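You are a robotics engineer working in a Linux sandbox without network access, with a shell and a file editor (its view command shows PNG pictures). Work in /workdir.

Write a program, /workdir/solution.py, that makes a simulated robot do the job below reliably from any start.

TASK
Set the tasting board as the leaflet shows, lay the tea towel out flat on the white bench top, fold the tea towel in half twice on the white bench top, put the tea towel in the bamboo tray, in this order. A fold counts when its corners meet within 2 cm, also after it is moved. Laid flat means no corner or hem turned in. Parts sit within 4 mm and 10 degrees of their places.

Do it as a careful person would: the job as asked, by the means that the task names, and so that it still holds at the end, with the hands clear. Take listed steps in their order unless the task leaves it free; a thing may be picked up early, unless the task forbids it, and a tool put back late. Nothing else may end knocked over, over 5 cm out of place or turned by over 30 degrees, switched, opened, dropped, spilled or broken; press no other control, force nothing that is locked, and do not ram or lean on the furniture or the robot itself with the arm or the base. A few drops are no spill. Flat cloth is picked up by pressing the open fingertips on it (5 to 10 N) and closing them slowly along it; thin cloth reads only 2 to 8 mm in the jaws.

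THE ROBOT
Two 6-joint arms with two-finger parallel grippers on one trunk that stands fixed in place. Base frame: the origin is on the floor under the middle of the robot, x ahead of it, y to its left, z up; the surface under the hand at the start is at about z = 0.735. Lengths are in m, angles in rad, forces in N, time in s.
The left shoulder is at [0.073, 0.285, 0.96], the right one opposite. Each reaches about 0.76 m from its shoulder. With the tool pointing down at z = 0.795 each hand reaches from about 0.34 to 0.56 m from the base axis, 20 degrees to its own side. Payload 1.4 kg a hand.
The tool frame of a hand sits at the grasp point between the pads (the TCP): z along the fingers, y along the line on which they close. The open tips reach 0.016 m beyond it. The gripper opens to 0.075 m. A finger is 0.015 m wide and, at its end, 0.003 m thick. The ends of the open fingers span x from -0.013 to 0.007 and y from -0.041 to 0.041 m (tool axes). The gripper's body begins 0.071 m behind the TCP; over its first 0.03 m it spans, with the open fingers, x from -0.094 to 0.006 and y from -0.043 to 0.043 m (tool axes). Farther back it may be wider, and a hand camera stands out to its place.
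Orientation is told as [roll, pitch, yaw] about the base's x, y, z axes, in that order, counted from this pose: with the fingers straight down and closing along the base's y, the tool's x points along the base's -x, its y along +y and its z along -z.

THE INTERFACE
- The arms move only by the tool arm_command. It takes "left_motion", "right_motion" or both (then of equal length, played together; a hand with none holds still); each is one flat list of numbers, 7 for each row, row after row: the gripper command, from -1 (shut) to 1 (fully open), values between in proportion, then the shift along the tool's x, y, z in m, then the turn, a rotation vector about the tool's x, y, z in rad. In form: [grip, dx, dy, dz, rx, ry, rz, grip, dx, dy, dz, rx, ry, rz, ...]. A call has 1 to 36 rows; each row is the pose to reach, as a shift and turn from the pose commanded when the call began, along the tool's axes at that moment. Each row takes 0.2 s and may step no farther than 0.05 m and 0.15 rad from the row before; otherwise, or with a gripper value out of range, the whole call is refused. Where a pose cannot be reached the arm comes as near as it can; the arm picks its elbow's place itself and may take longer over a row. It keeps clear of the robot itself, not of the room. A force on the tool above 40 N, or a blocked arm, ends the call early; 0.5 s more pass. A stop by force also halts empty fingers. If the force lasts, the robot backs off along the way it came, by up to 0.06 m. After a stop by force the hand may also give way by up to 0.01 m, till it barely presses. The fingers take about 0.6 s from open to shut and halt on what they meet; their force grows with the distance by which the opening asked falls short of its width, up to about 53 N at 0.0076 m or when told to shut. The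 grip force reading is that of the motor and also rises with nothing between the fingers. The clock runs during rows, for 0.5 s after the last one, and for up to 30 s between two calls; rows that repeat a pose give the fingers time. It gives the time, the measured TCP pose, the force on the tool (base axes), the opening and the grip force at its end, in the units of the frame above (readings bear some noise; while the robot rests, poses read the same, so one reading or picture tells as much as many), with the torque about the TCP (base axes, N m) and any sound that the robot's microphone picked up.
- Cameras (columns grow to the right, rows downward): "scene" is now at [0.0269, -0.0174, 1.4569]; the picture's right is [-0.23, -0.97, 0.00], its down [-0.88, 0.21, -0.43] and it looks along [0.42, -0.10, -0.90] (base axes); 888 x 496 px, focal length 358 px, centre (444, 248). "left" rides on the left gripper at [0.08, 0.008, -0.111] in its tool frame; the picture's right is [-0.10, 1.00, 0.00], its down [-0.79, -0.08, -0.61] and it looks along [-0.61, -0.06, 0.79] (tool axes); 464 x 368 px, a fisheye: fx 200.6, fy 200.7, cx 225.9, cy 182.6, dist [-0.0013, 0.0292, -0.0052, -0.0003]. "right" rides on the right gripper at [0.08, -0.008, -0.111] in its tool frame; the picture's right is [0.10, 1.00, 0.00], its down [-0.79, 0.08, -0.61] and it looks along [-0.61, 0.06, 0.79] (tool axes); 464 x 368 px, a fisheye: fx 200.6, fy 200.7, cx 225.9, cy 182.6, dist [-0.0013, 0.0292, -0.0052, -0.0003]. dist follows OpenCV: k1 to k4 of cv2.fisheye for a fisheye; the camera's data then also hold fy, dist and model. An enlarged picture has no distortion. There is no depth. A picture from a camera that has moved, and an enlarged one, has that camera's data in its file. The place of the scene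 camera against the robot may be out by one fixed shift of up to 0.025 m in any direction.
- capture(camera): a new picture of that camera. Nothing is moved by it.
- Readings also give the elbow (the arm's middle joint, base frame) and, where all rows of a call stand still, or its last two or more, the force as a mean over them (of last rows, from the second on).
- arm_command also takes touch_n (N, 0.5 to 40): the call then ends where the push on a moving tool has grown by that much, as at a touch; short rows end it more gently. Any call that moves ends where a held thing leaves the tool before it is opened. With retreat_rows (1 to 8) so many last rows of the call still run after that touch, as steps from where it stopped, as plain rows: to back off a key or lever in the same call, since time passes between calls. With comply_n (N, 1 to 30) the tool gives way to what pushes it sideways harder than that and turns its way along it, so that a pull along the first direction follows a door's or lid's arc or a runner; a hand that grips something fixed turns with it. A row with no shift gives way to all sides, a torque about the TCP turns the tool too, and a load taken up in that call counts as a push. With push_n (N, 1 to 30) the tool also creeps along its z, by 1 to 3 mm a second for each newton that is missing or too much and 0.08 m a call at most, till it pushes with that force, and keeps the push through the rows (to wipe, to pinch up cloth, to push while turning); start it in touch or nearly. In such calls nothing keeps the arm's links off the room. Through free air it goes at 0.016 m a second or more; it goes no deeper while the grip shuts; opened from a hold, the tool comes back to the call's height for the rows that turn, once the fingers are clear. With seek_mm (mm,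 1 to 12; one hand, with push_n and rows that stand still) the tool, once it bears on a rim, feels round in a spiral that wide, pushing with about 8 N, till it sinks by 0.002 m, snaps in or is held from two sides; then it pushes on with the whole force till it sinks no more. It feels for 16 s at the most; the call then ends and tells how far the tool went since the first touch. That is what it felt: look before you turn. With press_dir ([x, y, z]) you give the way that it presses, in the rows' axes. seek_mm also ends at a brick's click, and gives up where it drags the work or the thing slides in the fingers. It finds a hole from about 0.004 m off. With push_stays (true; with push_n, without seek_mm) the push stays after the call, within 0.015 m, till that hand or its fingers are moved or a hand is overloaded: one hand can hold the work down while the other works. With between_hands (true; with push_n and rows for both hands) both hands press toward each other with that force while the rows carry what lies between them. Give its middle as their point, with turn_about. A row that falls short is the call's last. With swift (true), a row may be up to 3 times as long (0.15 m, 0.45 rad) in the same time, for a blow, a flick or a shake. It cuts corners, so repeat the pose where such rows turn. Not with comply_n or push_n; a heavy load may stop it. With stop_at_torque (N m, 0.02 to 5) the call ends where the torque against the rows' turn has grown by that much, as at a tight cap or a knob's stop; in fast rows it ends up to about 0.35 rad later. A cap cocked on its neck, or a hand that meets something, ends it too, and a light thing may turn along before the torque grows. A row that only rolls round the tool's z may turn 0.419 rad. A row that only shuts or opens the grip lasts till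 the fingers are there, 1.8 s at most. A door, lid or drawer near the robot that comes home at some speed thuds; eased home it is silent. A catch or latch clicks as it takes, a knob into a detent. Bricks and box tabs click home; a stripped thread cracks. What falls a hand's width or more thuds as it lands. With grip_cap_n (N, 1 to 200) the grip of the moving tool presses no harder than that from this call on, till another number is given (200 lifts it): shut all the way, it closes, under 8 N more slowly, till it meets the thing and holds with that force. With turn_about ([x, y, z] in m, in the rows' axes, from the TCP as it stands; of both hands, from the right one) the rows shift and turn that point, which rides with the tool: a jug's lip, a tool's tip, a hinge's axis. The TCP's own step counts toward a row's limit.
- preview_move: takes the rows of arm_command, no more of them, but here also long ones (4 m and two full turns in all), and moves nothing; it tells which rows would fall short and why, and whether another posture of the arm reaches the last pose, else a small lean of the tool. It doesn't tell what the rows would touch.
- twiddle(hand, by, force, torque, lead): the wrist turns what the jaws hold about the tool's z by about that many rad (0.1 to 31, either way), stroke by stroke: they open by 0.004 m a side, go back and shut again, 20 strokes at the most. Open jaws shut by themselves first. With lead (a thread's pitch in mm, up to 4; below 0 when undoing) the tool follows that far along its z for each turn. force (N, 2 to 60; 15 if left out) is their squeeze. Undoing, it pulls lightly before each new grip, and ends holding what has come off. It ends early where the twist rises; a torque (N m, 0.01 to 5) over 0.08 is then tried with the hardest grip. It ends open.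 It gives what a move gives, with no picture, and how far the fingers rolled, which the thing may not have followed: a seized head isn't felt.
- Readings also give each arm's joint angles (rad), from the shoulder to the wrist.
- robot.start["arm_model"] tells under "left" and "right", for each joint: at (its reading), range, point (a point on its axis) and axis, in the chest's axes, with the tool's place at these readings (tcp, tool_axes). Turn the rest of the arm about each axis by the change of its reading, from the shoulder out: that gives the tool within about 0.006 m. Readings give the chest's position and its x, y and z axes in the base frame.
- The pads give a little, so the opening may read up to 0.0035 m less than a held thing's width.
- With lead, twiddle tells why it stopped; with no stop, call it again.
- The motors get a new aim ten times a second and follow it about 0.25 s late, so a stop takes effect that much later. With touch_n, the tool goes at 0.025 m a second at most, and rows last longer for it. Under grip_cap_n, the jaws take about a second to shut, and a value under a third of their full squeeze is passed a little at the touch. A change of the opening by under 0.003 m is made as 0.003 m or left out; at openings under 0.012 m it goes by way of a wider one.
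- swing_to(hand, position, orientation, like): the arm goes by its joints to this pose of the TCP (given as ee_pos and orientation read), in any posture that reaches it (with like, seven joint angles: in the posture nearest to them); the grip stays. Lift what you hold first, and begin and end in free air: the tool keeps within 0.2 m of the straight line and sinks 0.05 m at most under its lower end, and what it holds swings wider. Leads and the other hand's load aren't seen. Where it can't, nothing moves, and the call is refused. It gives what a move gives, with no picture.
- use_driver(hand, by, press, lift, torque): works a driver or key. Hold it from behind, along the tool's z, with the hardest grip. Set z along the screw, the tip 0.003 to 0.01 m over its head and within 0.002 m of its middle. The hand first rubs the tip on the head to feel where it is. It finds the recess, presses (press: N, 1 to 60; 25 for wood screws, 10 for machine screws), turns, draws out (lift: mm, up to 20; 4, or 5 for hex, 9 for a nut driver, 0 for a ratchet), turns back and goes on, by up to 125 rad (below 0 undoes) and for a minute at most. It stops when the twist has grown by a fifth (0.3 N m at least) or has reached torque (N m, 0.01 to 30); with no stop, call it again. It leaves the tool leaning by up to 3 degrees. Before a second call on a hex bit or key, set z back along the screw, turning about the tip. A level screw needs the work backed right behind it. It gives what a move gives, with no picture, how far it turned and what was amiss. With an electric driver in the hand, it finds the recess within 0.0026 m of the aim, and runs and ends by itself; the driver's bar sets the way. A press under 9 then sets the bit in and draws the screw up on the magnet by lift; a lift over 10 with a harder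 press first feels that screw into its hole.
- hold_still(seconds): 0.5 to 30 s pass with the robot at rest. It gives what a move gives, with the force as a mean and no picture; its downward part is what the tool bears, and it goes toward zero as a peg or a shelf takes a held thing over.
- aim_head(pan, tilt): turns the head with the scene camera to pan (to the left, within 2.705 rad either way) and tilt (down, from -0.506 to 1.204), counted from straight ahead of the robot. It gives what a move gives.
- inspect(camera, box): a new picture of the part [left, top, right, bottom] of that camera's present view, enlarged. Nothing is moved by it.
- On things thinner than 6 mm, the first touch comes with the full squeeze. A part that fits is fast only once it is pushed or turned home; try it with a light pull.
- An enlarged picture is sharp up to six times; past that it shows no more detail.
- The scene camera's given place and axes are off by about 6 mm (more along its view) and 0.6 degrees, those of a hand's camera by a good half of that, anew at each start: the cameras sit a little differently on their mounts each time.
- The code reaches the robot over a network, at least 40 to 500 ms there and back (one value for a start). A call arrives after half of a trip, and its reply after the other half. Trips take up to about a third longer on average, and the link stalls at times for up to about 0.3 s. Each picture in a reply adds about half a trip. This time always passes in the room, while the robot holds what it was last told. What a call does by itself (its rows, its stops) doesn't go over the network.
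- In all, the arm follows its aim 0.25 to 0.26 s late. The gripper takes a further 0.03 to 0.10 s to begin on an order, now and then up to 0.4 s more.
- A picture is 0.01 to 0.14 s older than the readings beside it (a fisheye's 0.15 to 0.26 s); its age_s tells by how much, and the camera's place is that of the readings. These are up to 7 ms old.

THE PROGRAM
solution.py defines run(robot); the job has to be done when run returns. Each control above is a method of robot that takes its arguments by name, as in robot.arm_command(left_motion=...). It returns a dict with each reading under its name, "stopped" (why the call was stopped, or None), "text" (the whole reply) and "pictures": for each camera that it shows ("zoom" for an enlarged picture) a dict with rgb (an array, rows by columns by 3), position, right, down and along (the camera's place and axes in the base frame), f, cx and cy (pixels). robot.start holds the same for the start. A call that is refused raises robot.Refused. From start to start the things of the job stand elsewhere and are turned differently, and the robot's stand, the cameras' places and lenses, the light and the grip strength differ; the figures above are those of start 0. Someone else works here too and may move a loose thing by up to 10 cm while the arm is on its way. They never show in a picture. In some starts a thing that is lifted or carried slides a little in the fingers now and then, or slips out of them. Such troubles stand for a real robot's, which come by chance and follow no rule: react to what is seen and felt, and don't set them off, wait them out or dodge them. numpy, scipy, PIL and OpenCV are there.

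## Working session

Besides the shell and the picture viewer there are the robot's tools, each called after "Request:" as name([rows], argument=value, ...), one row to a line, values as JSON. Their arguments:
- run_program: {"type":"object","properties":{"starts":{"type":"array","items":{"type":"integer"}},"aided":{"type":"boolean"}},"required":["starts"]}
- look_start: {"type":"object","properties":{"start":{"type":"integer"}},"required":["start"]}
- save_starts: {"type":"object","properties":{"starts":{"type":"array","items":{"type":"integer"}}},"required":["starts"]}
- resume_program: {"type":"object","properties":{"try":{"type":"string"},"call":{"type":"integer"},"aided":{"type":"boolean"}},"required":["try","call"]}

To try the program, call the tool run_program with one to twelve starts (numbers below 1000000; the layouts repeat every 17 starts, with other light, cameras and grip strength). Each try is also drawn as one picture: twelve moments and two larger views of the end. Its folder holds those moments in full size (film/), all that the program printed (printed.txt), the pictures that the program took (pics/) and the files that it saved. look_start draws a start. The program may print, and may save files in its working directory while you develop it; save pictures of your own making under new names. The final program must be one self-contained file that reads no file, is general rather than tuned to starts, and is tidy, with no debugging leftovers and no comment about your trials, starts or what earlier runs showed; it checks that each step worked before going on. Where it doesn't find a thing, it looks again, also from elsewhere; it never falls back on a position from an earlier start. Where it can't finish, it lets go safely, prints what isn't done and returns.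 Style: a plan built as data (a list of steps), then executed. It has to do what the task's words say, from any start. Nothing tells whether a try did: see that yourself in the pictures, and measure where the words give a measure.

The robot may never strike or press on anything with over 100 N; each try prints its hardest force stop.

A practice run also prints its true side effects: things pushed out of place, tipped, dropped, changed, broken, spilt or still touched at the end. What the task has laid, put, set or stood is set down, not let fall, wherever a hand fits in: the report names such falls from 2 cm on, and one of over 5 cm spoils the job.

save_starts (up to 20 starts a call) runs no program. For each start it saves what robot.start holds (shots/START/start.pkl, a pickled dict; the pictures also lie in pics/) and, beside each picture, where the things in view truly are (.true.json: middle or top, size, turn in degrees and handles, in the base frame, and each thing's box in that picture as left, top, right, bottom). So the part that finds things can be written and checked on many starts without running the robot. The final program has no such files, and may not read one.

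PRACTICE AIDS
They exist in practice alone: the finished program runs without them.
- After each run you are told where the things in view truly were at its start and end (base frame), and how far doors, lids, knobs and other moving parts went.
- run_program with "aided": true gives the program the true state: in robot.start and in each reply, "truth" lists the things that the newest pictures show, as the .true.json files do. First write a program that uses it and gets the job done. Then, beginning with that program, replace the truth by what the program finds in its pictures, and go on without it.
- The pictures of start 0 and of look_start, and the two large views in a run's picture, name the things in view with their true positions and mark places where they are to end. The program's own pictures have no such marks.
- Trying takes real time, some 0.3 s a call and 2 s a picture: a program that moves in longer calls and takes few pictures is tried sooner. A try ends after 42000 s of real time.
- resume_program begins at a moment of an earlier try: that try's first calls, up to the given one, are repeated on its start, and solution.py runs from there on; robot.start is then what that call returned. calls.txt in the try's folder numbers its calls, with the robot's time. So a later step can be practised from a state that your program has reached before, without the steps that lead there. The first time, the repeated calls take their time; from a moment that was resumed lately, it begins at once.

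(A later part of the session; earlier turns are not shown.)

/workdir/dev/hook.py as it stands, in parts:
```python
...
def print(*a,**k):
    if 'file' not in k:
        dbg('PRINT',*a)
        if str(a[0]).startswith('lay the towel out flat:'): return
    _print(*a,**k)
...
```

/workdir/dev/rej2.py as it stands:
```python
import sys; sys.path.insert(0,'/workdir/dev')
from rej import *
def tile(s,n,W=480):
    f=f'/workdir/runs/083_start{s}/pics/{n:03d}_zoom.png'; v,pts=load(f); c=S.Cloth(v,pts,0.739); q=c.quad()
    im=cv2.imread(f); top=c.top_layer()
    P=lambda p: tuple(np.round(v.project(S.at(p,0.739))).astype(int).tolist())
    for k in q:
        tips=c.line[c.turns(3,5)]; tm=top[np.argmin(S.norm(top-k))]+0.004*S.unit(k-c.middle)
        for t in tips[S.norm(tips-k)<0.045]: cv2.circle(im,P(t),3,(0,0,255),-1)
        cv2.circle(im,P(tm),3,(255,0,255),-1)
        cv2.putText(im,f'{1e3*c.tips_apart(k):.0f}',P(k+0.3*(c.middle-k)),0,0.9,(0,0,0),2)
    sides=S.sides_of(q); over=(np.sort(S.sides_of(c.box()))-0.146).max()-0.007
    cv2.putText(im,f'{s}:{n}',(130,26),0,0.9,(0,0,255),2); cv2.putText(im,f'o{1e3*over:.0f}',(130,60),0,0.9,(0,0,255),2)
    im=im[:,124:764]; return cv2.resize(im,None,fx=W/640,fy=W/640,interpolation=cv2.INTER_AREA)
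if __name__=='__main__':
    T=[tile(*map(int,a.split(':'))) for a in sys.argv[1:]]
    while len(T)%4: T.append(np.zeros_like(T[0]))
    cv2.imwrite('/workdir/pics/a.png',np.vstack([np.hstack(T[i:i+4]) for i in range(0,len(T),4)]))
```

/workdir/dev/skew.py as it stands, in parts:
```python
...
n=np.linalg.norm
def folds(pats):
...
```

```bash
cd /workdir; grep -n "^def run\|^VARIANTS\|^def replay" runs/076_start270/solution.py; n=$(grep -n "^def run" runs/076_start270/solution.py | head -1 | cut -d: -f1); tail -n +$((n+18)) runs/076_start270/solution.py; ls runs | grep -E "^07[2-9]|^080"
```

```text
3048:def run(robot):
3104:def run(robot):
3118:def replay(rig,K,n):
import time as _time, pickle as _pickle, traceback as _tb
np.set_printoptions(precision=3,suppress=True,linewidth=200)
_log=open('dbg.txt','w'); _S=dict(n=0,rig=None,t0=_time.time())
import os as _os
_D='/workdir/data/'+_os.path.basename(_os.getcwd()); _os.makedirs(_D,exist_ok=True); _cf=open(_D+'/calls.pks','wb')
def _towel():
    t=[x for x in _S.get('truth') or [] if x['name']=='tea towel' and 'own_corners' in x]; return t[0] if t else None
def dbg(*a):
    if a and isinstance(a[0],str) and a[0]=='TRUE':
        t=_towel(); r=_S['rig']
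        if not t: return
        C=np.array(t['own_corners']); _S.setdefault('marks',[]).append(dict(n=_S['n'],tag=a[1],C=C,open=t.get('lies_open'),top=t['top_z'],tools={h:tuple(r.pose(h)) for h in SIDES},w={h:r.width(h) for h in SIDES}))
        a=a+(t.get('lies_open'),t['top_z'],(C*1000).round().astype(int).tolist(),*[(h[0],(tips_of(r.pose(h))*1000).round().astype(int).tolist(),round(r.width(h)*1000,1)) for h in SIDES if r.pose(h).p[0]>0.1])
    r=_S['rig']; t=r.state.get('clock',0) if r else 0
    print(f"{_S['n']:4d} {t:6.1f}",*[np.round(x,4) if isinstance(x,(float,np.ndarray,np.floating)) else x for x in a],file=_log,flush=True)
_call=Rig.call
def _c(self,tool,**k):
    _S['rig']=self; r=_call(self,tool,**k); _S['n']+=1
    if _S['n']==1: _S['t0']=_time.time()
    if tool=='arm_command':
        _pickle.dump(dict(n=_S['n'],k=k,aim={h:tuple(self.aim[h]) for h in SIDES},st={a:b for a,b in r.items() if a not in('pictures','truth')}),_cf); _cf.flush()
        if r['stopped'] or 'out of reach' in r['text']: dbg('STOP',(r['stopped'] or '')[:80],*[(h[0],self.pose(h).p.round(3).tolist(),r[h+'_contact_force']) for h in SIDES],'gap %.3f'%arms_gap({h:self.reading(h) for h in SIDES},hand_balls(0.03)))
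    if r.get('truth') is not None: _S['truth']=r['truth']
    return r
Rig.call=_c
_view=Rig.view
def _v(self,camera,picture,white=None):
    v=_view(self,camera,picture,white)
    _pickle.dump(dict(n=_S['n'],cam=camera,pic={k:(cv2.imencode('.png',x)[1] if k=='rgb' else x) for k,x in picture.items()},white=v.white,pose=tuple(v.pose),truth=_S.get('truth'),tools={h:tuple(self.pose(h)) for h in SIDES},state={k:x for k,x in self.state.items() if k not in('pictures','text','truth','arm_model')}),open(f"{_D}/{_S['n']}.pkl",'wb'))
    return v
Rig.view=_v
_print=print
def print(*a,**k):
    if 'file' not in k:
        dbg('PRINT',*a)
        if str(a[0]).startswith('lay the towel out flat:'): return
    _print(*a,**k)
_run=run
def run(robot):
    try: globals().get('main',_run)(robot)
    except Exception:
        dbg(_tb.format_exc()); _print(_tb.format_exc()[-600:])
    finally:
        _pickle.dump(_S.get('marks',[]),open('marks.pkl','wb')); _print('real',int(_time.time()-_S['t0']),'clock',_S['rig'].state.get('clock'),'calls',_S['n'])


exec(open('/workdir/dev/x2.py').read().split('class TimeUp')[0])
def load_calls(name):
    f=open(f'/workdir/data/{name}/calls.pks','rb'); C={}
    while True:
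        try: c=_pickle.load(f); C[c['n']]=c
        except Exception: return C
def replay(rig,K,n):
    before=K[n]['aim']; k=dict(K[n]['k']); rows={}
    for h in SIDES:
        if h+'_motion' in k:
            R=np.reshape(k.pop(h+'_motion'),(-1,7)); rows[h]=[(Pose(*before[h])@Pose(r[1:4],rot(r[4:])),(r[0]+1)/2*FULL_OPENING) for r in R]
    try: rig.play(rig.spaced(rows,k.get('swift',False)),**k)
    except Stopped as s: print('stop',n,str(s)[:60])
def main(robot):
    job=Job(robot); rig=job.rig; name=V.get('src','072')+'_start%d'%START; K=load_calls(name); M=_pickle.load(open(f'/workdir/runs/{name}/marks.pkl','rb'))
    i=min((i for i,m in enumerate(M) if m['tag']=='gathered'),key=lambda i:abs(K[max(k for k in K if k<=M[i-1]['n'])]['st']['clock']-rig.state['clock']))
    P=M[i-1]; last=K[min(k for k in K if k>P['n'])]; h=max(SIDES,key=lambda h:P['w'][h]); job.tuned=set(SIDES)
    for k in SIDES: rig.aim[k]=Pose(*last['aim'][k]); rig.opening[k]=0.073 if k==h else 0.043
    T={k:tips_of(Pose(*P['tools'][k])) for k in SIDES}; v=unit((T[h]-T[OTHER[h]])[:2]); u=across(v)*np.sign(across(v)[0])
    o=np.argsort(P['C'][:,:2]@u); o=list(o[:2][np.argsort(-P['C'][o[:2],2])])+list(o[2:][np.argsort(P['C'][o[2:],2])])
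    f=lambda v:','.join('%d'%round(x) for x in v); out=[]; z0={k:rig.pose(k).p for k in SIDES}
    def note(tag,pic=False):
        if pic:
            w=job.hand_view(h); rig.zoom(h,w,tips_of(rig.pose(h))+0.012*UP+0.035*np.concatenate([np.eye(3),-np.eye(3)]))
        C=np.array(_towel()['own_corners']); out.append('%s %s w%.1f,%.1f z%.1f'%(tag,f((C[o,:2]-P['C'][o,:2])@u*1e3*[1,1,-1,-1]),rig.width(h)*1e3,rig.width(OTHER[h])*1e3,(rig.pose(h).p-z0[h])[2]*1e3))
    if 'off' in V or 'open' in V or 'ins' in V:
        goal=rig.pose(h).shifted(at(V.get('off',0)*1e-3*u-V.get('ins',0)*1e-3*v,0)); push_on(rig,{h:[rig.pose(h).shifted(0.012*UP)]}); rig.grip([h],V.get('open',73)*1e-3)
        for _ in range(2): rig.settle(h,goal.shifted(0.01*UP))
        rig.settle(h,goal,sink=True,press=10.0); out.append('moved %.1f'%((rig.pose(h).p-z0[h])[:2]@u*1e3))
    if 'do' in V: exec(V['do'],{**globals(),**locals()})
    else:
        sweep(rig,{k:np.zeros(2) for k in SIDES},V['g']*1e-3,12); note('gath')
        push_on(rig,{k:[rig.pose(k).shifted((k==h)*V.get('lift',0)*1e-3*UP)] for k in SIDES}); note('eased',True)
        rig.grip(SIDES,0.0,rows=V.get('rows',1)); rig.grip(SIDES,0.0,rows=2,grip_cap_n=200); note('shut',True)
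    for n in K:
        if M[i+1]['n']<n<=M[i+5]['n']:
            if n==M[i+4]['n']+1: rig.call('hold_still',seconds=1.0)
            replay(rig,K,n)
    E=np.array(_towel()['own_corners'])[o]; L=M[i+5]; v2=unit((L['tools'][h][0]-L['tools'][OTHER[h]][0])[:2]); u2=across(v2)*np.sign(across(v2)[0]); e=(E-E.mean(0))*1e3
    print({k:x for k,x in VARIANTS[('run',RUN)].items() if k!='do'},' | '.join(out),'| t',f(e[:,:2]@(u2-v2)/1.414),'r',f(e[:,:2]@(u2+v2)/1.414),'z',f(E[:,2]*1e3-735),'=> %d'%(norm(E[:,None]-E).max()*1e3))
072_start262
072_start263
072_start264
072_start265
072_start266
072_start267
072_start268
072_start269
072_start270
072_start271
072_start272
072_start273
073_start270
074_start270
075_start270
076_start270
077_start270
078_start270
079_start270
080_start270
```

```bash
cd /workdir; cat dev/x2.py; grep -l "def load_calls" dev/*.py; for r in 073 074 075 076 077 078 079 080; do echo == $r; cat runs/${r}_start270/printed.txt | tail -3; done; cat src/h_cloth.py
```

```text
import os
START=int(os.getcwd().rsplit('start',1)[1].split('_')[0]) if 'start' in os.getcwd() else 0
RUN=int(os.path.basename(os.getcwd())[:3]) if 'start' in os.getcwd() else 0
V=dict(last=True,folds=[],tea=True,stop=99,limit=10000,spare=1800,redo=8)
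VARIANTS={}
exec(open('/workdir/dev/variants.py').read())
V.update(VARIANTS.get(START,{})); V.update(VARIANTS.get(('run',RUN),{}))
exec(V.get('code',''))
class TimeUp(Exception): pass
_look=look_at_towel
def look_at_towel(job,layers=1):
    c=_look(job,layers)
    if 'start' in os.getcwd() and _time.time()-_S['t0']>V['limit']: raise TimeUp
    return c
def mismatch():
    t=_towel()
    if not t: return None,np.zeros(6,int)
    C=np.array(t['own_corners']); return t,(np.sort(norm(C[:,None]-C)[np.triu_indices(4,1)])*1000).round().astype(int)
def report(job,name,ok):
    if ok and name in('pull_square','fold_once','fold_again'): _look(job,max(2*len(job.folds),1))
    t,d=mismatch()
    if t:
        z=(np.array(t['own_corners'])[:,2]*1000-735).round().astype(int)
        txt=f"{name[:7]} {'' if ok else 'FAILED'} {t.get('lies_open')} {[*z.tolist(),int(d[5]-d[4])] if name in('spread','pull_square') else d[:2] if d[-1]>200 else d[-3:]} n{_S['n']} t{_time.time()-_S['t0']:.0f}"
        print(txt) if name in('pull_square','fold_once','fold_again','check_tray') else dbg('PRINT',txt)
    return d
def main(robot):
    job=Job(robot); dbg('V',START,V); number=0; redo=V['redo']; names=[s.name for s in PLAN]
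    while number<len(PLAN) and number<=V['stop']:
        step=PLAN[number]
        if step.action is place_part and not V['tea']: number+=1; continue
        dbg('STEP',step.name)
        try:
            ok=carry_out(job,step)
            d=report(job,step.action.__name__,ok) if 5<number<18 else None
        except TimeUp: print('time up in',step.name,job.lays); break
        except Exception: print('BUG',_tb.format_exc()[-300:]); dbg(_tb.format_exc()); ok=False
        if step.action is check_board: dbg('BOARD',list(job.placed)); len(job.placed)<5 and print('board',list(job.placed)); ok=False
        if ok or step.action is place_part: number+=1
        elif number and redo and _time.time()-_S['t0']<V['limit']-V['spare']: redo-=1; number=6; job.lays=0
        else: break
dev/x7.py
== 073
stop 646 the right hand's way is out of reach
{'g': 28} gath 25,25,22,23 w27.8,28.2 z0.0 | eased 25,25,22,23 w27.8,28.5 z-0.3 | shut 37,36,31,45 w4.8,4.5 z-0.3 | t 16,0,5,-21 r -46,12,28,6 z 1,1,1,3 => 74
real 134 clock 878.7 calls 21
== 074
{'g': 20, 'lift': 6} gath 29,29,27,29 w18.9,19.2 z0.0 | eased 27,26,28,29 w18.9,18.9 z4.7 | shut 34,31,32,42 w3.8,4.8 z6.3 | t 1,5,11,-17 r -3,1,3,0 z 1,3,4,7 => 27
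real 70 clock 858.9 calls 15
== 075
{'g': 20, 'lift': 5, 'off': -3} moved -2.9 | gath 29,30,28,29 w18.2,18.9 z0.0 | eased 22,23,26,26 w21.1,18.6 z4.8 | shut 29,27,26,26 w3.5,2.9 z4.8 | t -7,-4,22,-11 r -2,2,-2,2 z 3,6,1,6 => 33
real 112 clock 866.2 calls 20
== 076
{'g': 16, 'lift': 4, 'open': 66} moved -1.3 | gath 31,31,24,25 w15.0,14.7 z-0.2 | eased 28,28,24,25 w14.7,14.7 z4.1 | shut 30,29,22,25 w3.5,2.9 z4.3 | t -8,-5,26,-13 r -1,2,-3,2 z 3,5,1,6 => 39
real 145 clock 871.9 calls 20
== 077
77 seq 0,1,0,-1 w70.7,15.0 z-0.1 | gath 30,30,27,29 w18.9,20.8 z-0.2 | eased 28,29,26,27 w18.9,18.2 z4.6 | shut 34,31,28,44 w3.8,2.9 z5.0
real 37 clock 844.8 calls 8
== 078
78 moved -3.1 | gath 29,29,26,27 w19.8,19.2 z-2.5 | eased 25,26,28,30 w19.5,18.9 z4.3 | shut 29,27,37,50 w3.8,4.8 z4.9
real 54 clock 853.9 calls 12
== 079
79 moved -5.7 | gath 28,29,27,29 w19.2,20.2 z-2.8 | eased 24,25,27,29 w18.6,19.8 z4.7 | shut 25,25,27,31 w3.5,2.9 z4.5
real 50 clock 851.4 calls 12
== 080
80 moved -3.2 | gath 28,28,28,29 w19.2,19.2 z1.4 | eased 20,20,27,28 w18.9,19.5 z5.7 | shut 29,27,24,29 w3.5,2.9 z6.9
real 64 clock 857.0 calls 12
# ---------------------------------------------------------------- seeing the towel

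TOWEL_SIDE = 0.292
SQUARE = np.array([[-1, -1], [1, -1], [1, 1], [-1, 1]])  # near right, far right, far left, near left

# Where the towel falls short of lying flat: the point that it should reach, the way out to there, by how much it falls
# short of its square, and at a corner how much of its tip is missing.
Gap = namedtuple("Gap", "point way size cut")
# A point of the towel's outline, the directions of its two legs, and how much it looks like a corner of the hem.
Corner = namedtuple("Corner", "point back ahead trust index")


def cloth_points(view, bench):
    """The places on the bench that the towel covers in a picture by the scene camera."""
    chart = Chart(WORK_MIDDLE, 0.75, 0.004)
    mask = (chart.draw(view, is_cloth(view)) > 0.5) & (beyond_edge(bench, BENCH_HALF, chart.points) < 0.02)
    found = blobs(closed(opened(mask, 1), 3), 0.003 / chart.cell ** 2)
    if not found:
        raise Unseen("the tea towel isn't in view")
    return chart.points[found[0]]


def fit_line(points):
    """The middle of points, the direction of their line from the first to the last, and their spread about it."""
    middle = points.mean(0)
    _, spread, axes = np.linalg.svd(points - middle, full_matrices=False)
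    return middle, axes[0] * np.sign(axes[0] @ (points[-1] - points[0])), spread[1] / math.sqrt(len(points))


def cross(a, b):
    return a[..., 0] * b[..., 1] - a[..., 1] * b[..., 0]


class Cloth:
    """The towel in an enlarged picture, drawn from above. line: its outline, counterclockwise, 1 mm a step."""

    def __init__(self, view, points, z=BENCH_Z + 0.001):
        low, high = points.min(0), points.max(0)
        self.chart = chart = Chart((low + high) / 2, (high - low).max() / 2 + 0.04, 0.001, z)
        teal = chart.draw(view, np.maximum(view.teal, 0))
        self.mask = ndimage.binary_fill_holes(blobs(teal > 0.4 * np.median(teal[opened(teal > 0.05, 2)]), 100)[0])
        self.eye = view.pose.p
        self.shade = np.log(chart.draw(view, view.light) + 0.02)
        self.depth = ndimage.distance_transform_edt(self.mask).astype(np.float32) * chart.cell
        self.area = self.mask.sum() * chart.cell ** 2
        self.middle = chart.points[self.mask].mean(0)[:2]
        line = ndimage.gaussian_filter1d(chart.place(outline(self.mask)), 1.2, axis=0, mode="wrap")
        if cv2.contourArea(line.astype(np.float32), True) < 0:
            line = line[::-1]
        run = np.concatenate([[0], np.cumsum(norm(np.roll(line, -1, 0) - line))])
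        steps = np.arange(0, run[-1], 0.001)
        self.line = np.stack([np.interp(steps, run[:-1], column, period=run[-1]) for column in line.T], 1)

    def inset(self, point, depth):
        """The nearest place to a point that lies so far inside the outline."""
        places = self.chart.points[np.abs(self.depth - depth) < self.chart.cell][:, :2]
        return places[np.argmin(norm(places - point))]

    def core(self, depth):
        """The middle, or the nearest place to it that lies so far inside the outline."""
        if self.depth_at(self.middle) > depth:
            return self.middle
        return self.inset(self.middle, min(depth, 0.9 * self.depth.max()))

    def depth_at(self, points):
        return self.chart.read(self.depth, points)

    def edge_toward(self, point, way):
        """Where the outline is met, going this way from a point inside it."""
        points = point + np.outer(np.arange(0, TOWEL_SIDE, 0.0005), way)
        return points[np.argmax(self.depth_at(points) < 0.0005)]

    def stretch(self, first, last):
        """The outline's points from one index to another."""
        return self.line[np.arange(first, last, 1 if last > first else -1) % len(self.line)]

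    def turns(self, leg, spacing):
        """The indices at which the outline turns sharply outward, between legs of so many steps."""
        back, ahead = (unit(np.roll(self.line, k, 0) - self.line) for k in (leg, -leg))
        angles = np.arctan2(cross(ahead, back), np.sum(ahead * back, 1)) % (2 * np.pi)
        return np.flatnonzero((angles == ndimage.minimum_filter1d(angles, spacing, mode="wrap")) & (angles < 2.5))

    def corners(self):
        return [max((self.corner_at(index, *legs) for legs in itertools.permutations((30, 30, 12), 2)),
                    key=lambda c: c.trust)
                for index in self.turns(10, 25)]

    def corner_at(self, index, behind, before):
        """A hem's corner is square and sharp, has straight legs and lies flat, so that it is evenly lit."""
        a, back, bent_a = fit_line(self.stretch(index - 3, index - behind))
        b, ahead, bent_b = fit_line(self.stretch(index + 3, index + before))
        tip = self.line[index]
        angle = math.atan2(cross(ahead, back), ahead @ back)
        meeting = a + back * cross(b - a, ahead) / cross(back, ahead) if 0.3 < angle < 2.6 else tip + 0.01
        wedge = np.linspace(0.25e-3, 1e-3, 8)
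        shade = self.chart.read(self.shade, tip + wedge[:, None, None] * behind * back + wedge[:, None] * before * ahead)
        flaws = np.array([(angle - np.pi / 2) / 0.2, (bent_a + bent_b) / 0.0014, norm(meeting - tip) / 0.003,
                          shade.std() / 0.06, float(behind != before)])
        return Corner(meeting if norm(meeting - tip) < 0.004 else tip, back, ahead, 1 / (1 + flaws @ flaws / 2), index)

    def bow(self, a, b):
        """How far the outline from one corner on to another strays from the straight line between them."""
        points = self.stretch(a.index, a.index + (b.index - a.index) % len(self.line))
        return np.abs(cross(points - a.point, unit(b.point - a.point))).max()

    def edge_near(self, point, reach):
        """The outline round a point, with that point as its origin."""
        along = lifted(unit(np.roll(self.line, -3, 0) - np.roll(self.line, 3, 0)), 0.0)
        edge = Edge(lifted(self.line - point[:2], 0.0), along, np.cross(along, UP), "teal", 0.03)
        return part_of(edge, (norm(edge.points) < reach) & (np.arange(len(along)) % 3 == 0))

    def box(self):
        """The smallest rectangle round the outline: its corners, counterclockwise."""
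        corners = cv2.boxPoints(cv2.minAreaRect(self.line.astype(np.float32))).astype(float)
        return corners if cv2.contourArea(corners.astype(np.float32), True) > 0 else corners[::-1]

    def quad(self):
        """The corners, counterclockwise, where the lines along the outline's four sides meet."""
        box, lines = self.box(), []
        for a, b in zip(box, np.roll(box, -1, 0)):
            share, inset = (self.line - a) @ (b - a) / norm(b - a) ** 2, cross(unit(b - a), self.line - a)
            points = self.line[(np.abs(share - 0.5) < 0.38) & (inset < 0.03)].astype(np.float32)
            fit = cv2.fitLine(points, cv2.DIST_L1, 0, 1e-5, 1e-4)[:, 0] if len(points) > 20 else [*unit(b - a), *a]
            lines.append(np.reshape(fit, (2, 2)).astype(float))
        return np.array([p + u * cross(q - p, v) / cross(u, v) for (u, p), (v, q) in zip(np.roll(lines, 1, 0), lines)])

    def square(self, yaw, turned_in=None):
        """The corners that the towel would have if it lay flat, in the order of SQUARE for a heading near yaw.

        turned_in is the number of a side whose hem is known to be turned in."""
        points, box = self.line[::5], self.box()
        yaw += wrap(4 * (bearing(box[1] - box[0]) - yaw)) / 4

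        def corners(values):
            turn, shear = yaw + 5 * values[2], 3 * values[3]
            return values[:2] + TOWEL_SIDE / 2 * SQUARE @ [heading(turn + shear), heading(turn + np.pi / 2 - shear)]

        def cost(values):
            outside = -insets(corners(values), points)
            touch = np.exp(-(outside.max(0) / 0.004) ** 2) * (outside.argmax(0) != turned_in)
            return (np.clip(outside.max(0) / 0.004 - 0.5, 0, 3) ** 2 - touch).mean() + (values[3] / 0.05) ** 2

        starts = [np.append(box[np.argmax(box @ offset)] - offset, [0, 0]) for offset in corners(np.zeros(4))]
        fits = [minimize(cost, start, method="Nelder-Mead", options={
            "initial_simplex": start + 0.005 * np.eye(5, 4), "xatol": 2e-4, "fatol": 1e-3}) for start in starts]
        return corners(min(fits, key=lambda fit: fit.fun).x)

    def gaps(self, square):
        """The gaps at the four corners of a square, then at three stretches of each of its sides."""
        gaps, sides = [], unit(np.roll(square, -1, 0) - square)
        for point, before, after in zip(square, np.roll(sides, 1, 0), sides):
            nearest, axes = self.line[np.argmin(norm(self.line - point))], np.array([before, -after])
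            tip = np.linalg.solve(axes, (self.line[norm(self.line - nearest) < 0.03] @ axes.T).max(0))
            way = unit(tip - nearest + 0.012 * unit(before - after))
            gaps.append(Gap(tip, way, self.shortfalls([point])[0], self.misses([tip])[0]))
        for middle, side in zip(middles_of(square), sides):
            for point in middle + np.outer([-0.075, 0.0, 0.075], side):
                size = np.median(self.shortfalls(point + np.outer(np.linspace(-0.04, 0.04, 9), side)))
                gaps.append(Gap(point, -across(side), size, 0.0))
        return gaps

    def top_layer(self):
        """The places that the topmost layer covers: the largest part that no hem or shadow runs through."""
        slope = ndimage.gaussian_gradient_magnitude(self.shade, 0.8)
        even = self.mask & (slope < max(3 * np.median(slope[self.mask]), 0.025))
        return self.chart.points[blobs(opened(even, 4), 1)[0]][:, :2]

    def tips_apart(self, corner):
        """How far apart the tips of the layers lie that show near a corner of the folded towel."""
        top, tips = self.top_layer(), self.line[self.turns(3, 5)]
        topmost = top[np.argmin(norm(top - corner))] + 0.004 * unit(corner - self.middle)
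        tips = np.array([*tips[norm(tips - corner) < 0.045], topmost])
        return max(norm(tips[:, None] - tips).max(), 0.8 * self.misses([corner])[0])

    def tip_height(self, corner, view):
        """How far a corner's tip stands off the bench, by where a picture from elsewhere shows it."""
        places, eyes = self.chart.points[..., :2], np.array([self.eye, view.pose.p])
        near = norm(places - corner) < 0.05
        seen = [places[mask & near] for mask in (self.mask, opened(self.chart.draw(view, is_cloth(view)) > 0.5, 1))]
        if min(map(len, seen)) < 300:
            return 0.0
        tips = np.array([each[np.argmax(each @ (corner - self.middle))] for each in seen])
        parallax = np.subtract(*(tips - eyes[:, :2]) / (eyes[:, 2:] - BENCH_Z))
        return np.subtract(*tips) @ parallax / max(parallax @ parallax, 0.3)

    def shortfalls(self, points):
        """How far points lie outside the outline."""
        return self.misses(points) * (self.depth_at(np.asarray(points)) < 0.0005)

    def misses(self, points):
        """How far points lie from the outline."""
        return norm(np.asarray(points)[:, None] - self.line).min(1)


def sides_of(polygon):
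    return norm(np.roll(polygon, -1, 0) - polygon)


def middles_of(polygon):
    return (polygon + np.roll(polygon, -1, 0)) / 2


def insets(polygon, points):
    """How far points lie inside each side of a counterclockwise polygon."""
    return cross(unit(np.roll(polygon, -1, 0) - polygon)[:, None], points - polygon[:, None])
```

```bash
cd /workdir/dev; cat skew2.py; echo ----; cat skew3.py; echo ----; cat lib.py; echo ---; cat rej3.py; ls /workdir/data | sed 's/_start.*//' | sort | uniq -c; df -h /workdir | tail -1
```

```text
import pickle,glob,sys,numpy as np
n=np.linalg.norm
rows=[]
for p in sorted(sum((glob.glob(f'/workdir/runs/{r}_*/marks.pkl') for r in sys.argv[1:]),[])):
    M=pickle.load(open(p,'rb'))
    for i,m in enumerate(M):
        if m['tag']!='gathered': continue
        q={'pressed':M[i-1],'gathered':m}; looks=[]; st=False
        for x in M[i+1:]:
            if x['tag']=='look':
                looks.append(x)
                if st or len(looks)>3: break
            elif x['tag']=='stance': st=True
            elif x['tag'] in q and x['tag']!='pressed': break
            elif x['tag']!='pressed': q[x['tag']]=x
        if 'laid' not in q or not looks: continue
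        C=q['pressed']['C']; T={h:np.array(q['pressed']['tools'][h][0]) for h in('left','right')}
        hem=min(T,key=lambda h:n(T[h][:2]-C.mean(0)[:2])); cr='left' if hem=='right' else 'right'
        def frame(m):
            u=np.array(m['tools'][hem][0])-np.array(m['tools'][cr][0]); u[2]=0; u/=n(u); v=np.array([u[1],-u[0],0]); return np.array([u,v*np.sign(v[0]),[0,0,1]])
        F=frame(q['pressed']); o=np.argsort(C@F[1]); near,far=o[:2],o[2:]
        near=near[np.argsort(-C[near,2])]; far=far[np.argsort(C[far,2])]; order=[*near,*far]
        E=(looks[-1] if st else looks[0])['C'][order]@frame(q['laid']).T*1e3; E-=E[0]
        P=(C[order]-T[hem])@F.T*1e3
        rows.append(E)
        print(p.split('/')[-2][-3:],'%5d'%m['n'],'I' if st else '-','pre mid %3.0f %3.0f lat %3.0f'%((P[0,1]+P[3,1])/2,(P[1,1]+P[2,1])/2,P[2:,0].mean()-P[:2,0].mean()),' | '.join('%4.0f%4.0f%4.0f'%tuple(e) for e in E[1:]),' max %.0f'%n(E[:,None]-E,axis=2).max())
R=np.array(rows); print(len(R),np.median(R,0).round(1).tolist())
for a in(-3,0,3,5,7,10):
    out=[]
    for b in(-4,-2,0,2,4,6):
        E=R.copy(); E[:,2:]+=[-a,b,0]; d=n(E[:,:,None]-E[:,None],axis=3).max((1,2)); out.append('%.2f'%np.mean(1/(1+np.exp((d-19)/1.5))))
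    print(a,out)
----
from skew import *
R=[]
for name,q in folds(sys.argv[1:]):
    C=q['pressed']['C']; T={h:np.array(q['pressed']['tools'][h][0]) for h in('left','right')}
    hem=min(T,key=lambda h:n(T[h][:2]-C.mean(0)[:2])); cr='left' if hem=='right' else 'right'
    def frame(m):
        u=np.array(m['tools'][hem][0])-np.array(m['tools'][cr][0]); u[2]=0; u/=n(u); v=np.array([u[1],-u[0],0]); return np.array([u,v*np.sign(v[0]),[0,0,1]])
    F=frame(q['pressed']); o=np.argsort(C@F[1]); near,far=o[:2],o[2:]
    L=q['look']['C']@frame(q['laid']).T*1e3
    far=far[np.argsort(-L[far,1])]
    oi=far[1]; near=near if (near[0]-oi)%2==1 else near[::-1]
    order=[*near,*far]; s=''
    for tag in('gathered','shut','lifted'): s+=' | '+tag[0]+''.join('%4.0f'%x for x in np.abs((q[tag]['C']-C)[order]@F[1]*1e3))
    z=q['hung']['C'][order,2]*1e3; s+=' | hung'+''.join('%4.0f'%x for x in z-z[1])
    Rm=np.array(q['pressed']['tools'][hem][1]); zz=F@Rm[:,2]
    mv=lambda a,b:F@(np.array(q[b]['tools'][hem][0])-np.array(q[a]['tools'][hem][0]))*1e3
    R.append((L[far[0],1]-L[far[1],1],f"{name[:3]} {name[-3:]} {q['gathered']['n']:5d} {hem[0]} w {q['gathered']['w'][hem]*1e3:.0f} {q['shut']['w'][hem]*1e3:.1f}"+s+' | z %5.2f %5.2f | g %s s %s'%(zz[0],zz[1],np.round(mv('pressed','gathered')).astype(int),np.round(mv('gathered','shut'),1))))
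for d,s in sorted(R): print('%3.0f'%d,s)
----
import glob as _g
def dbg(*a): print('   #',*[np.round(x,4) if isinstance(x,(float,np.ndarray,np.floating)) else x for x in a])
for _f in sorted(_g.glob('/workdir/src/*.py')):
    exec(compile(open(_f).read(),_f,'exec'))
import pickle,sys,glob
sys.path.insert(0,'/workdir')
from mont import mont
np.set_printoptions(precision=4,suppress=True,linewidth=170)
def bgr(v): return np.clip(v.rgb[...,::-1]*200,0,255).astype(np.uint8).copy()
def dots(im,uv,c=(0,0,255),r=1):
    for p in np.asarray(uv).reshape(-1,2):
        if np.all(np.abs(p)<5000): cv2.circle(im,(int(round(p[0]*16)),int(round(p[1]*16))),int(r*16),c,-1,cv2.LINE_AA,4)
    return im
def tr(e,name): return [t for t in e['truth'] if t['name']==name and 'centre' in t]
class _Lazy(dict):
    def __getitem__(s,k): return pickle.load(open(dict.__getitem__(s,k),'rb'))
    def items(s): return ((k,s[k]) for k in s)
def views(run):
    d=glob.glob(f'/workdir/data/{run}')
    if d: return _Lazy(sorted((int(f.split('/')[-1][:-4]),f) for f in glob.glob(d[0]+'/*.pkl')))
    V=pickle.load(open(glob.glob(f'/workdir/runs/{run}')[0]+'/views.pkl','rb')); return {e['n']:e for e in V}
def view_of(e):
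    p=dict(e['pic']); p['rgb']=cv2.imdecode(p['rgb'],-1); v=View(p,e['white']); v.pose=Pose(*e['pose']); return v
def calls(name):
    f=open(f'/workdir/data/{name}/calls.pks','rb'); C={}
    while True:
        try: c=pickle.load(f); C[c['n']]=c
        except Exception: return C
---
import sys; sys.path.insert(0,'/workdir/dev')
from rej2 import *
cols=int(sys.argv[1]); W=int(sys.argv[2])
T=[tile(int(a.split(':')[0]),int(n),W) for a in sys.argv[3:] for n in a.split(':')[1].split(',')]
while len(T)%cols: T.append(np.zeros_like(T[0]))
cv2.imwrite('/workdir/pics/a.png',np.vstack([np.hstack(T[i:i+cols]) for i in range(0,len(T),cols)]))
      1 063
     12 064
      6 065
     12 066
      1 067
      1 068
      1 069
      1 070
     12 072
      1 073
      1 074
      1 075
      1 076
      1 077
      1 078
      1 079
      1 080
     12 081
/dev/vda        252G   39G   43G  48% /
```

```bash
cd /workdir/dev; cat skew.py; cat > skew4.py <<'E'
from skew import *
R=[]
for name,q in folds(sys.argv[1:]):
    C=q['pressed']['C']; T={h:np.array(q['pressed']['tools'][h][0]) for h in('left','right')}
    hem=min(T,key=lambda h:n(T[h][:2]-C.mean(0)[:2])); cr='left' if hem=='right' else 'right'
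    def frame(m):
        u=np.array(m['tools'][hem][0])-np.array(m['tools'][cr][0]); u[2]=0; u/=n(u); v=np.array([u[1],-u[0],0]); return np.array([u,v*np.sign(v[0]),[0,0,1]])
    F=frame(q['pressed']); o=np.argsort(C@F[1]); near,far=o[:2],o[2:]
    L=q['look']['C']@frame(q['laid']).T*1e3
    far=far[np.argsort(-L[far,1])]
    oi=far[1]; near=near if (near[0]-oi)%2==1 else near[::-1]
    order=[*near,*far]; s=''
    for tag in('gathered','shut'): s+=' | '+tag[0]+''.join('%4.0f'%x for x in np.abs((q[tag]['C']-C)[order]@F[1]*1e3))
    z=q['hung']['C'][order,2]*1e3; s+=' | hung'+''.join('%4.0f'%x for x in z-z[1])
    for tag in ('laid','look'):
        E=(q[tag]['C']@frame(q['laid']).T*1e3)[order]; E-=E[0]
        s+=' | '+tag[:2]+' '+' '.join('%3.0f,%3.0f'%tuple(e[:2]) for e in E[1:])
    R.append((n(E[:,None]-E,axis=2).max(),f"{name[:3]} {name[-3:]} {q['gathered']['n']:5d} {q['look']['n']:5d} {hem[0]} w {q['shut']['w'][hem]*1e3:.1f} {q['shut']['w'][cr]*1e3:.1f} top {(q['gathered']['top']-.735)*1e3:.0f} {(q['shut']['top']-.735)*1e3:.0f} {(q['look']['top']-.735)*1e3:2.0f}"+s))
for d,s in sorted(R): print('%3.0f'%d,s)
E
python3 skew4.py 066 072 081
```

```text
import pickle,glob,sys,numpy as np
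n=np.linalg.norm
def folds(pats):
  for p in sorted(sum((glob.glob(f'/workdir/runs/{r}_*/marks.pkl') for r in pats),[])):
    M=pickle.load(open(p,'rb'))
    for i,m in enumerate(M):
        if m['tag']!='gathered': continue
        seq={'pressed':M[i-1],'gathered':m}
        for x in M[i+1:]:
            if x['tag'] in seq: break
            seq[x['tag']]=x
            if x['tag']=='look': break
        if 'laid' in seq and 'look' in seq: yield p.split('/')[-2],seq
if __name__=='__main__':
  for name,q in folds(sys.argv[1:]):
    C=q['pressed']['C']; T={h:np.array(q['pressed']['tools'][h][0]) for h in('left','right')}; mid=(T['left']+T['right'])/2
    hem=min(T,key=lambda h:n(T[h][:2]-C.mean(0)[:2])); cr='left' if hem=='right' else 'right'
    def frame(m):
        u=np.array(m['tools'][hem][0])-np.array(m['tools'][cr][0]); u[2]=0; u/=n(u); v=np.array([u[1],-u[0],0]); return u,v*np.sign(v[0])
    u,v=frame(q['pressed']); far=np.argsort(C@v)[2:]; near=np.argsort(C@v)[:2]
    out=f"{name[:3]} {name[-3:]} {q['gathered']['n']:5d} hem {hem[0]} w {q['shut']['w'][cr]*1e3:.1f} {q['shut']['w'][hem]*1e3:.1f}"
    for tag in('gathered','shut'):
        D=(q[tag]['C']-C)*1e3; out+=f" | {tag[0]} far {D[far].mean(0)@v:4.0f},{D[far].mean(0)@u:4.0f} near {D[near].mean(0)@v:4.0f},{D[near].mean(0)@u:4.0f}"
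    for tag in('hung','ready','laid','look'):
        u,v=frame(q[tag if tag!='look' else 'laid']); D=(q[tag]['C'][far].mean(0)-q[tag]['C'][near].mean(0))*1e3
        out+=f" | {tag[:4]} {D@u:4.0f} {-D[2] if tag in('hung','ready') else D@v:4.0f}"
    C=q['look']['C']; print(out,' max %.0f'%(n(C[:,None]-C,axis=2).max()*1e3))
 11 081 278  1999  2018 l w 4.3 3.2 top 32 32 14 | g  28  28  31  32 | s  37  35  28  30 | hung   1   0  -1   4 | la  -2,  4  -0,  4  -1,  2 | lo  -1,  4  -0,  5   0,  2
 12 072 264  2874  2893 r w 4.5 3.0 top 32 32 22 | g  28  29  31  32 | s  31  32  30  30 | hung  -2   0   4   0 | la   1, -5   9, -4   3, -3 | lo   1, -5   8, -3   3, -3
 13 072 262  1189  1208 l w 4.6 2.4 top 31 31 22 | g  27  30  33  34 | s  29  32  36  37 | hung   4   0  -1   3 | la  -8, 10  -1, 10  -2,  7 | lo  -8, 10  -1, 10  -2,  7
 13 081 277   801   820 l w 3.6 2.7 top 30 31 28 | g  32  30  32  32 | s  34  32  36  36 | hung   1   0   2   6 | la  -9,  7   2,  7   3,  1 | lo  -9,  7   2,  8   3,  4
 14 081 284  1783  1802 l w 4.6 2.9 top 28 31 20 | g  30  31  32  34 | s  34  35  34  36 | hung   3   0   2   4 | la  -5, 12   1,  7  -0,  6 | lo  -5, 12   1,  7   1,  7
 14 072 266  1734  1753 r w 4.8 3.1 top 30 33 29 | g  36  34  18  22 | s  37  35  17  21 | hung   7   0  -2   4 | la  -2, 10  -5, 13  -4, 12 | lo  -2, 10  -5, 13  -4, 12
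 15 072 270  2534  2553 l w 3.8 2.6 top 34 33 16 | g  30  31  32  32 | s  32  33  30  30 | hung   7   0   1   5 | la  -1, 14   5, 12   8,  9 | lo  -2, 15   4, 13   7,  9
 16 081 277  1759  1778 r w 5.0 4.8 top 29 31 21 | g  31  30  33  34 | s  33  33  36  37 | hung   0   0  -1   4 | la  -5,  7  -7,  9 -13,  5 | lo  -5,  7  -7, 10 -13,  6
 16 072 264  1214  1233 l w 3.9 3.0 top 28 29 25 | g  35  34  27  29 | s  39  35  31  34 | hung   3   0   5  20 | la  -6,  8  -3,  7  -3, -8 | lo  -6,  9  -2,  8  -1, -6
 16 072 267  2113  2132 l w 4.6 1.8 top 31 32 23 | g  30  30  30  32 | s  34  34  28  32 | hung   5   0   1  10 | la  -1,  8  12,  7   9, -1 | lo   0,  9  13,  7  11, -1
 17 066 256   759   786 l w 4.3 4.0 top 31 31 15 | g  30  27  33  35 | s  36  33  33  35 | hung  11   0   4   4 | la  -5, 17  -2, 15  -1, 13 | lo  -5, 16  -2, 15  -0, 13
 17 081 275  1055  1074 l w 3.8 2.9 top 30 32 27 | g  40  39  25  24 | s  46  48  26  25 | hung -10   0  -2  -3 | la   2,-15  -0, -2  -2, -3 | lo   3,-15   1, -2  -1, -3
 19 072 262   699   720 l w 3.8 5.3 top 28 30 18 | g  28  29  23  26 | s  33  35  28  36 | hung   3   0  12  16 | la  -6, 12   8,  7   5, -1 | lo  -7, 12   7,  7   6, -1
 21 081 285   775   794 r w 3.9 3.4 top 30 31 27 | g  29  28  29  32 | s  31  31  33  37 | hung   5   0   2  13 | la  -6,  8   6,  1   7, -7 | lo  -7,  7   7,  2   6, -5
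 21 066 250   497   527 l w 3.8 3.8 top 30 32 25 | g  31  30  31  32 | s  33  32  33  36 | hung   0   0  -1  12 | la  -9,  9   1,  6   7, -5 | lo  -8,  9   1,  6   7, -5
 21 072 264  1959  1978 r w 4.2 3.3 top 29 32 16 | g  30  31  33  34 | s  31  31  30  32 | hung   2   0   5   7 | la  -6,  3 -12,  4 -14,  5 | lo  -6,  4 -11,  6 -13,  6
 22 081 276  1064  1083 l w 4.1 3.0 top 30 33 24 | g  31  30  31  32 | s  40  38  32  48 | hung   6   0   1  27 | la  -3,  9  -4, 10  10, -7 | lo  -3,  9  -4, 10  10, -7
 24 072 269   868   887 r w 3.9 3.6 top 30 33 25 | g  32  32  32  34 | s  38  37  35  56 | hung   4   0   3  20 | la  -4, 10   4,  7  13,-13 | lo  -4, 10   1, 10  10, -9
 24 072 271  1433  1452 r w 5.0 3.1 top 29 31 22 | g  32  32  32  34 | s  34  35  33  36 | hung   8   0   2   8 | la -14, 13  -1,  9   4,  6 | lo -12, 16   1,  9   5,  4
 24 072 273  2496  2515 l w 3.7 2.9 top 31 32 20 | g  34  33  27  28 | s  41  41  31  38 | hung  10   0   3  18 | la   7,  9   2, 11  16, -8 | lo   7, 10   2, 12  16, -7
 24 081 277  1304  1323 l w 4.0 2.9 top 29 32 23 | g  29  27  37  38 | s  32  30  39  57 | hung   2   0  -2  15 | la   9,  4   6,  9  18,-12 | lo   9,  4   6, 10  19,-11
 26 081 286  1514  1533 l w 4.0 2.9 top 31 32 17 | g  32  32  31  27 | s  45  47  35  30 | hung  21   0   5   8 | la -11, 24  -6, 22  -9, 18 | lo -11, 23  -6, 21  -8, 18
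 26 081 282  1348  1367 r w 4.8 3.2 top 29 30 28 | g  31  30  29  29 | s  38  37  36  39 | hung   5   0   8  28 | la  -6, 11   1,  6   8,-13 | lo  -5, 11   1,  7   7,-11
 27 072 266  2807  2826 l w 4.2 2.8 top 29 30 21 | g  26  26  33  34 | s  33  32  34  48 | hung   4   0   3  18 | la  -0,  7  -4,  7  13,-10 | lo  -1,  7  -5,  8  14,-10
 28 072 270  1098  1117 r w 3.5 2.6 top 29 32 24 | g  26  26  26  29 | s  31  31  32  36 | hung   1   0 -13   2 | la -10,  9  -7, 25  -0, 11 | lo -10,  9  -7, 26  -1, 12
 30 081 284  1186  1205 l w 4.2 2.9 top 30 31 28 | g  28  29  32  32 | s  36  34  42  42 | hung   6   0   2  26 | la  -5, 11  -0, 12  12,-13 | lo  -5, 10  -0, 11  13,-12
 30 072 265   897   916 r w 3.9 5.3 top 29 32 19 | g  32  31  33  34 | s  37  36  36  39 | hung  16   0  15  20 | la -17, 23  -0,  9  -0,  5 | lo -18, 23  -0,  9   1,  6
 30 072 270   635   654 r w 4.2 4.2 top 31 33 27 | g  30  30  28  29 | s  36  35  33  48 | hung   3   0   0  18 | la  -3,  8  -5, 11  14,-12 | lo  -3, 10  -4, 13  10,-14
 31 081 282   671   690 l w 3.6 4.2 top 30 32 29 | g  25  22  37  40 | s  30  25  41  57 | hung  -4   0 -16   7 | la  -7,  5 -14, 21   4, -5 | lo  -8,  5 -15, 20   3, -4
 31 072 267  1128  1147 l w 4.4 3.0 top 26 29 23 | g  29  29  33  32 | s  38  38  26  27 | hung   3   0 -13   2 | la  -1,  7 -25, 20  -6,  7 | lo   1,  8 -20, 24  -4,  7
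 33 081 274  1021  1040 l w 3.9 3.0 top 25 28 29 | g  27  27  26  29 | s  34  34  21  24 | hung   1   0 -14   0 | la  -5, 17 -12, 30   0, 15 | lo  -6, 16 -11, 30   0, 14
 38 081 285  1752  1771 r w 5.3 3.2 top 28 31 21 | g  22  22  34  36 | s  27  26  39  50 | hung   0   0   7  24 | la  -2,  8  13, -5  25,-21 | lo  -1,  8  14, -5  24,-21
 39 081 286   860   879 r w 4.2 2.0 top 30 32 29 | g  34  34  30  30 | s  35  35  35  40 | hung  10   0   2  39 | la   2, 14  -8, 12  15,-21 | lo   2, 13  -8, 11  14,-21
 39 081 274  1693  1712 l w 3.9 2.1 top 30 32 31 | g  29  29  31  32 | s  34  33  39  40 | hung   1   0   0  28 | la   4, 13   3,  9  22,-20 | lo   3, 13   3,  8  24,-21
 41 081 276  2249  2268 r w 4.1 1.8 top 31 32 36 | g  28  26  33  34 | s  35  32  43  45 | hung   5   0  -1  34 | la  -2,  7  -7,  9  11,-27 | lo  -2,  7  -8,  8  11,-28
 42 081 283  1408  1427 r w 3.8 2.7 top 30 31 17 | g  25  26  35  36 | s  26  27  33  34 | hung   4   0  31  36 | la  -6,  3  22,-25  22,-25 | lo  -7,  3  21,-26  23,-27
 45 081 281  1768  1787 r w 4.1 2.9 top 31 34 26 | g  26  21  33  32 | s  34  27  38  38 | hung   7   0 -10  -3 | la -43, 16 -20, 28 -17, 24 | lo -43, 15 -19, 26 -16, 22
 49 081 283   773   792 l w 4.2 2.7 top 31 31 21 | g  26  25  31  38 | s  26  25  37  39 | hung -16   0   1  23 | la  24,-14  15, -2  43,-24 | lo  23,-14  15, -2  42,-25
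 52 072 272  2942  2961 l w 3.8 2.9 top 28 31 27 | g  28  28  33  34 | s  36  30  34  35 | hung  26   0  16  22 | la -33, 38 -11, 22 -11, 16 | lo -34, 38  -9, 19  -5,  2
 52 066 252   489   517 r w 4.2 2.7 top 24 27 23 | g  28  26  32  33 | s  33  29  36  40 | hung  20   0  17  39 | la -20, 23  -2,  3  11,-18 | lo -21, 22  -2,  3  12,-18
 53 081 281   975   994 l w 4.6 2.2 top 29 32 29 | g  29  32  28  31 | s  32  37  35  38 | hung -32   0  -7   2 | la  16,-51  16,-19  22,-34 | lo  15,-51  16,-20  20,-35
 59 072 266  1055  1074 r w 4.2 4.5 top 28 32 30 | g  34  33  34  38 | s  44  42  42  53 | hung  36   0  -6  14 | la -46, 37 -25, 57 -21, 35 | lo -38, 41 -15, 56 -14, 35
```

```bash
cd /workdir/dev; cat raw.py; python3 raw.py 3 620 '081_start274:1712' '081_start286:879' '072_start270:654' '081_start284:1205' '081_start282:1367' '072_start266:2826' '081_start278:2018' '072_start264:2893' '081_start277:820'
```

```text
from lib import *
# raw.py cols width run:n,n   pictures cropped to the towel, true corners as small dots
ims=[]; W=int(sys.argv[2])
for a in sys.argv[3:]:
    run,ns=a.split(':'); V=views(run+'*')
    for n in ns.split(','):
        k=min(V,key=lambda k:abs(k-int(n))); e=V[k]; v=view_of(e); im=np.clip(v.rgb[...,::-1]*300,0,255).astype(np.uint8)
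        px=np.argwhere((blobs(opened(is_cloth(v),2),50) or [np.ones(im.shape[:2],bool)])[0]); lo,hi=px.min(0),px.max(0); c=(lo+hi)/2; r=(hi-lo).max()/2+12; s=W/2/r
        M=np.array([[s,0,W/2-s*c[1]],[0,s,W/2-s*c[0]]]); im=cv2.warpAffine(im,M,(W,W),flags=cv2.INTER_CUBIC)
        t=[x for x in e['truth'] or [] if x['name']=='tea towel' and 'own_corners' in x]
        if t:
            for i,p in enumerate(v.project(t[0]['own_corners'])):
                p=M@[*p,1]
                if np.abs(p).max()<3000: cv2.circle(im,(int(p[0]),int(p[1])),2,(0,0,255),-1); cv2.putText(im,'ABCD'[i],(int(p[0])+4,int(p[1])-4),0,.45,(0,0,255),1)
        cv2.putText(im,f"{run} {k} {e['cam']}",(3,14),0,.55,(0,0,255),1); ims.append(im)
mont(ims,'../pics/a.png',int(sys.argv[1]),1)
```

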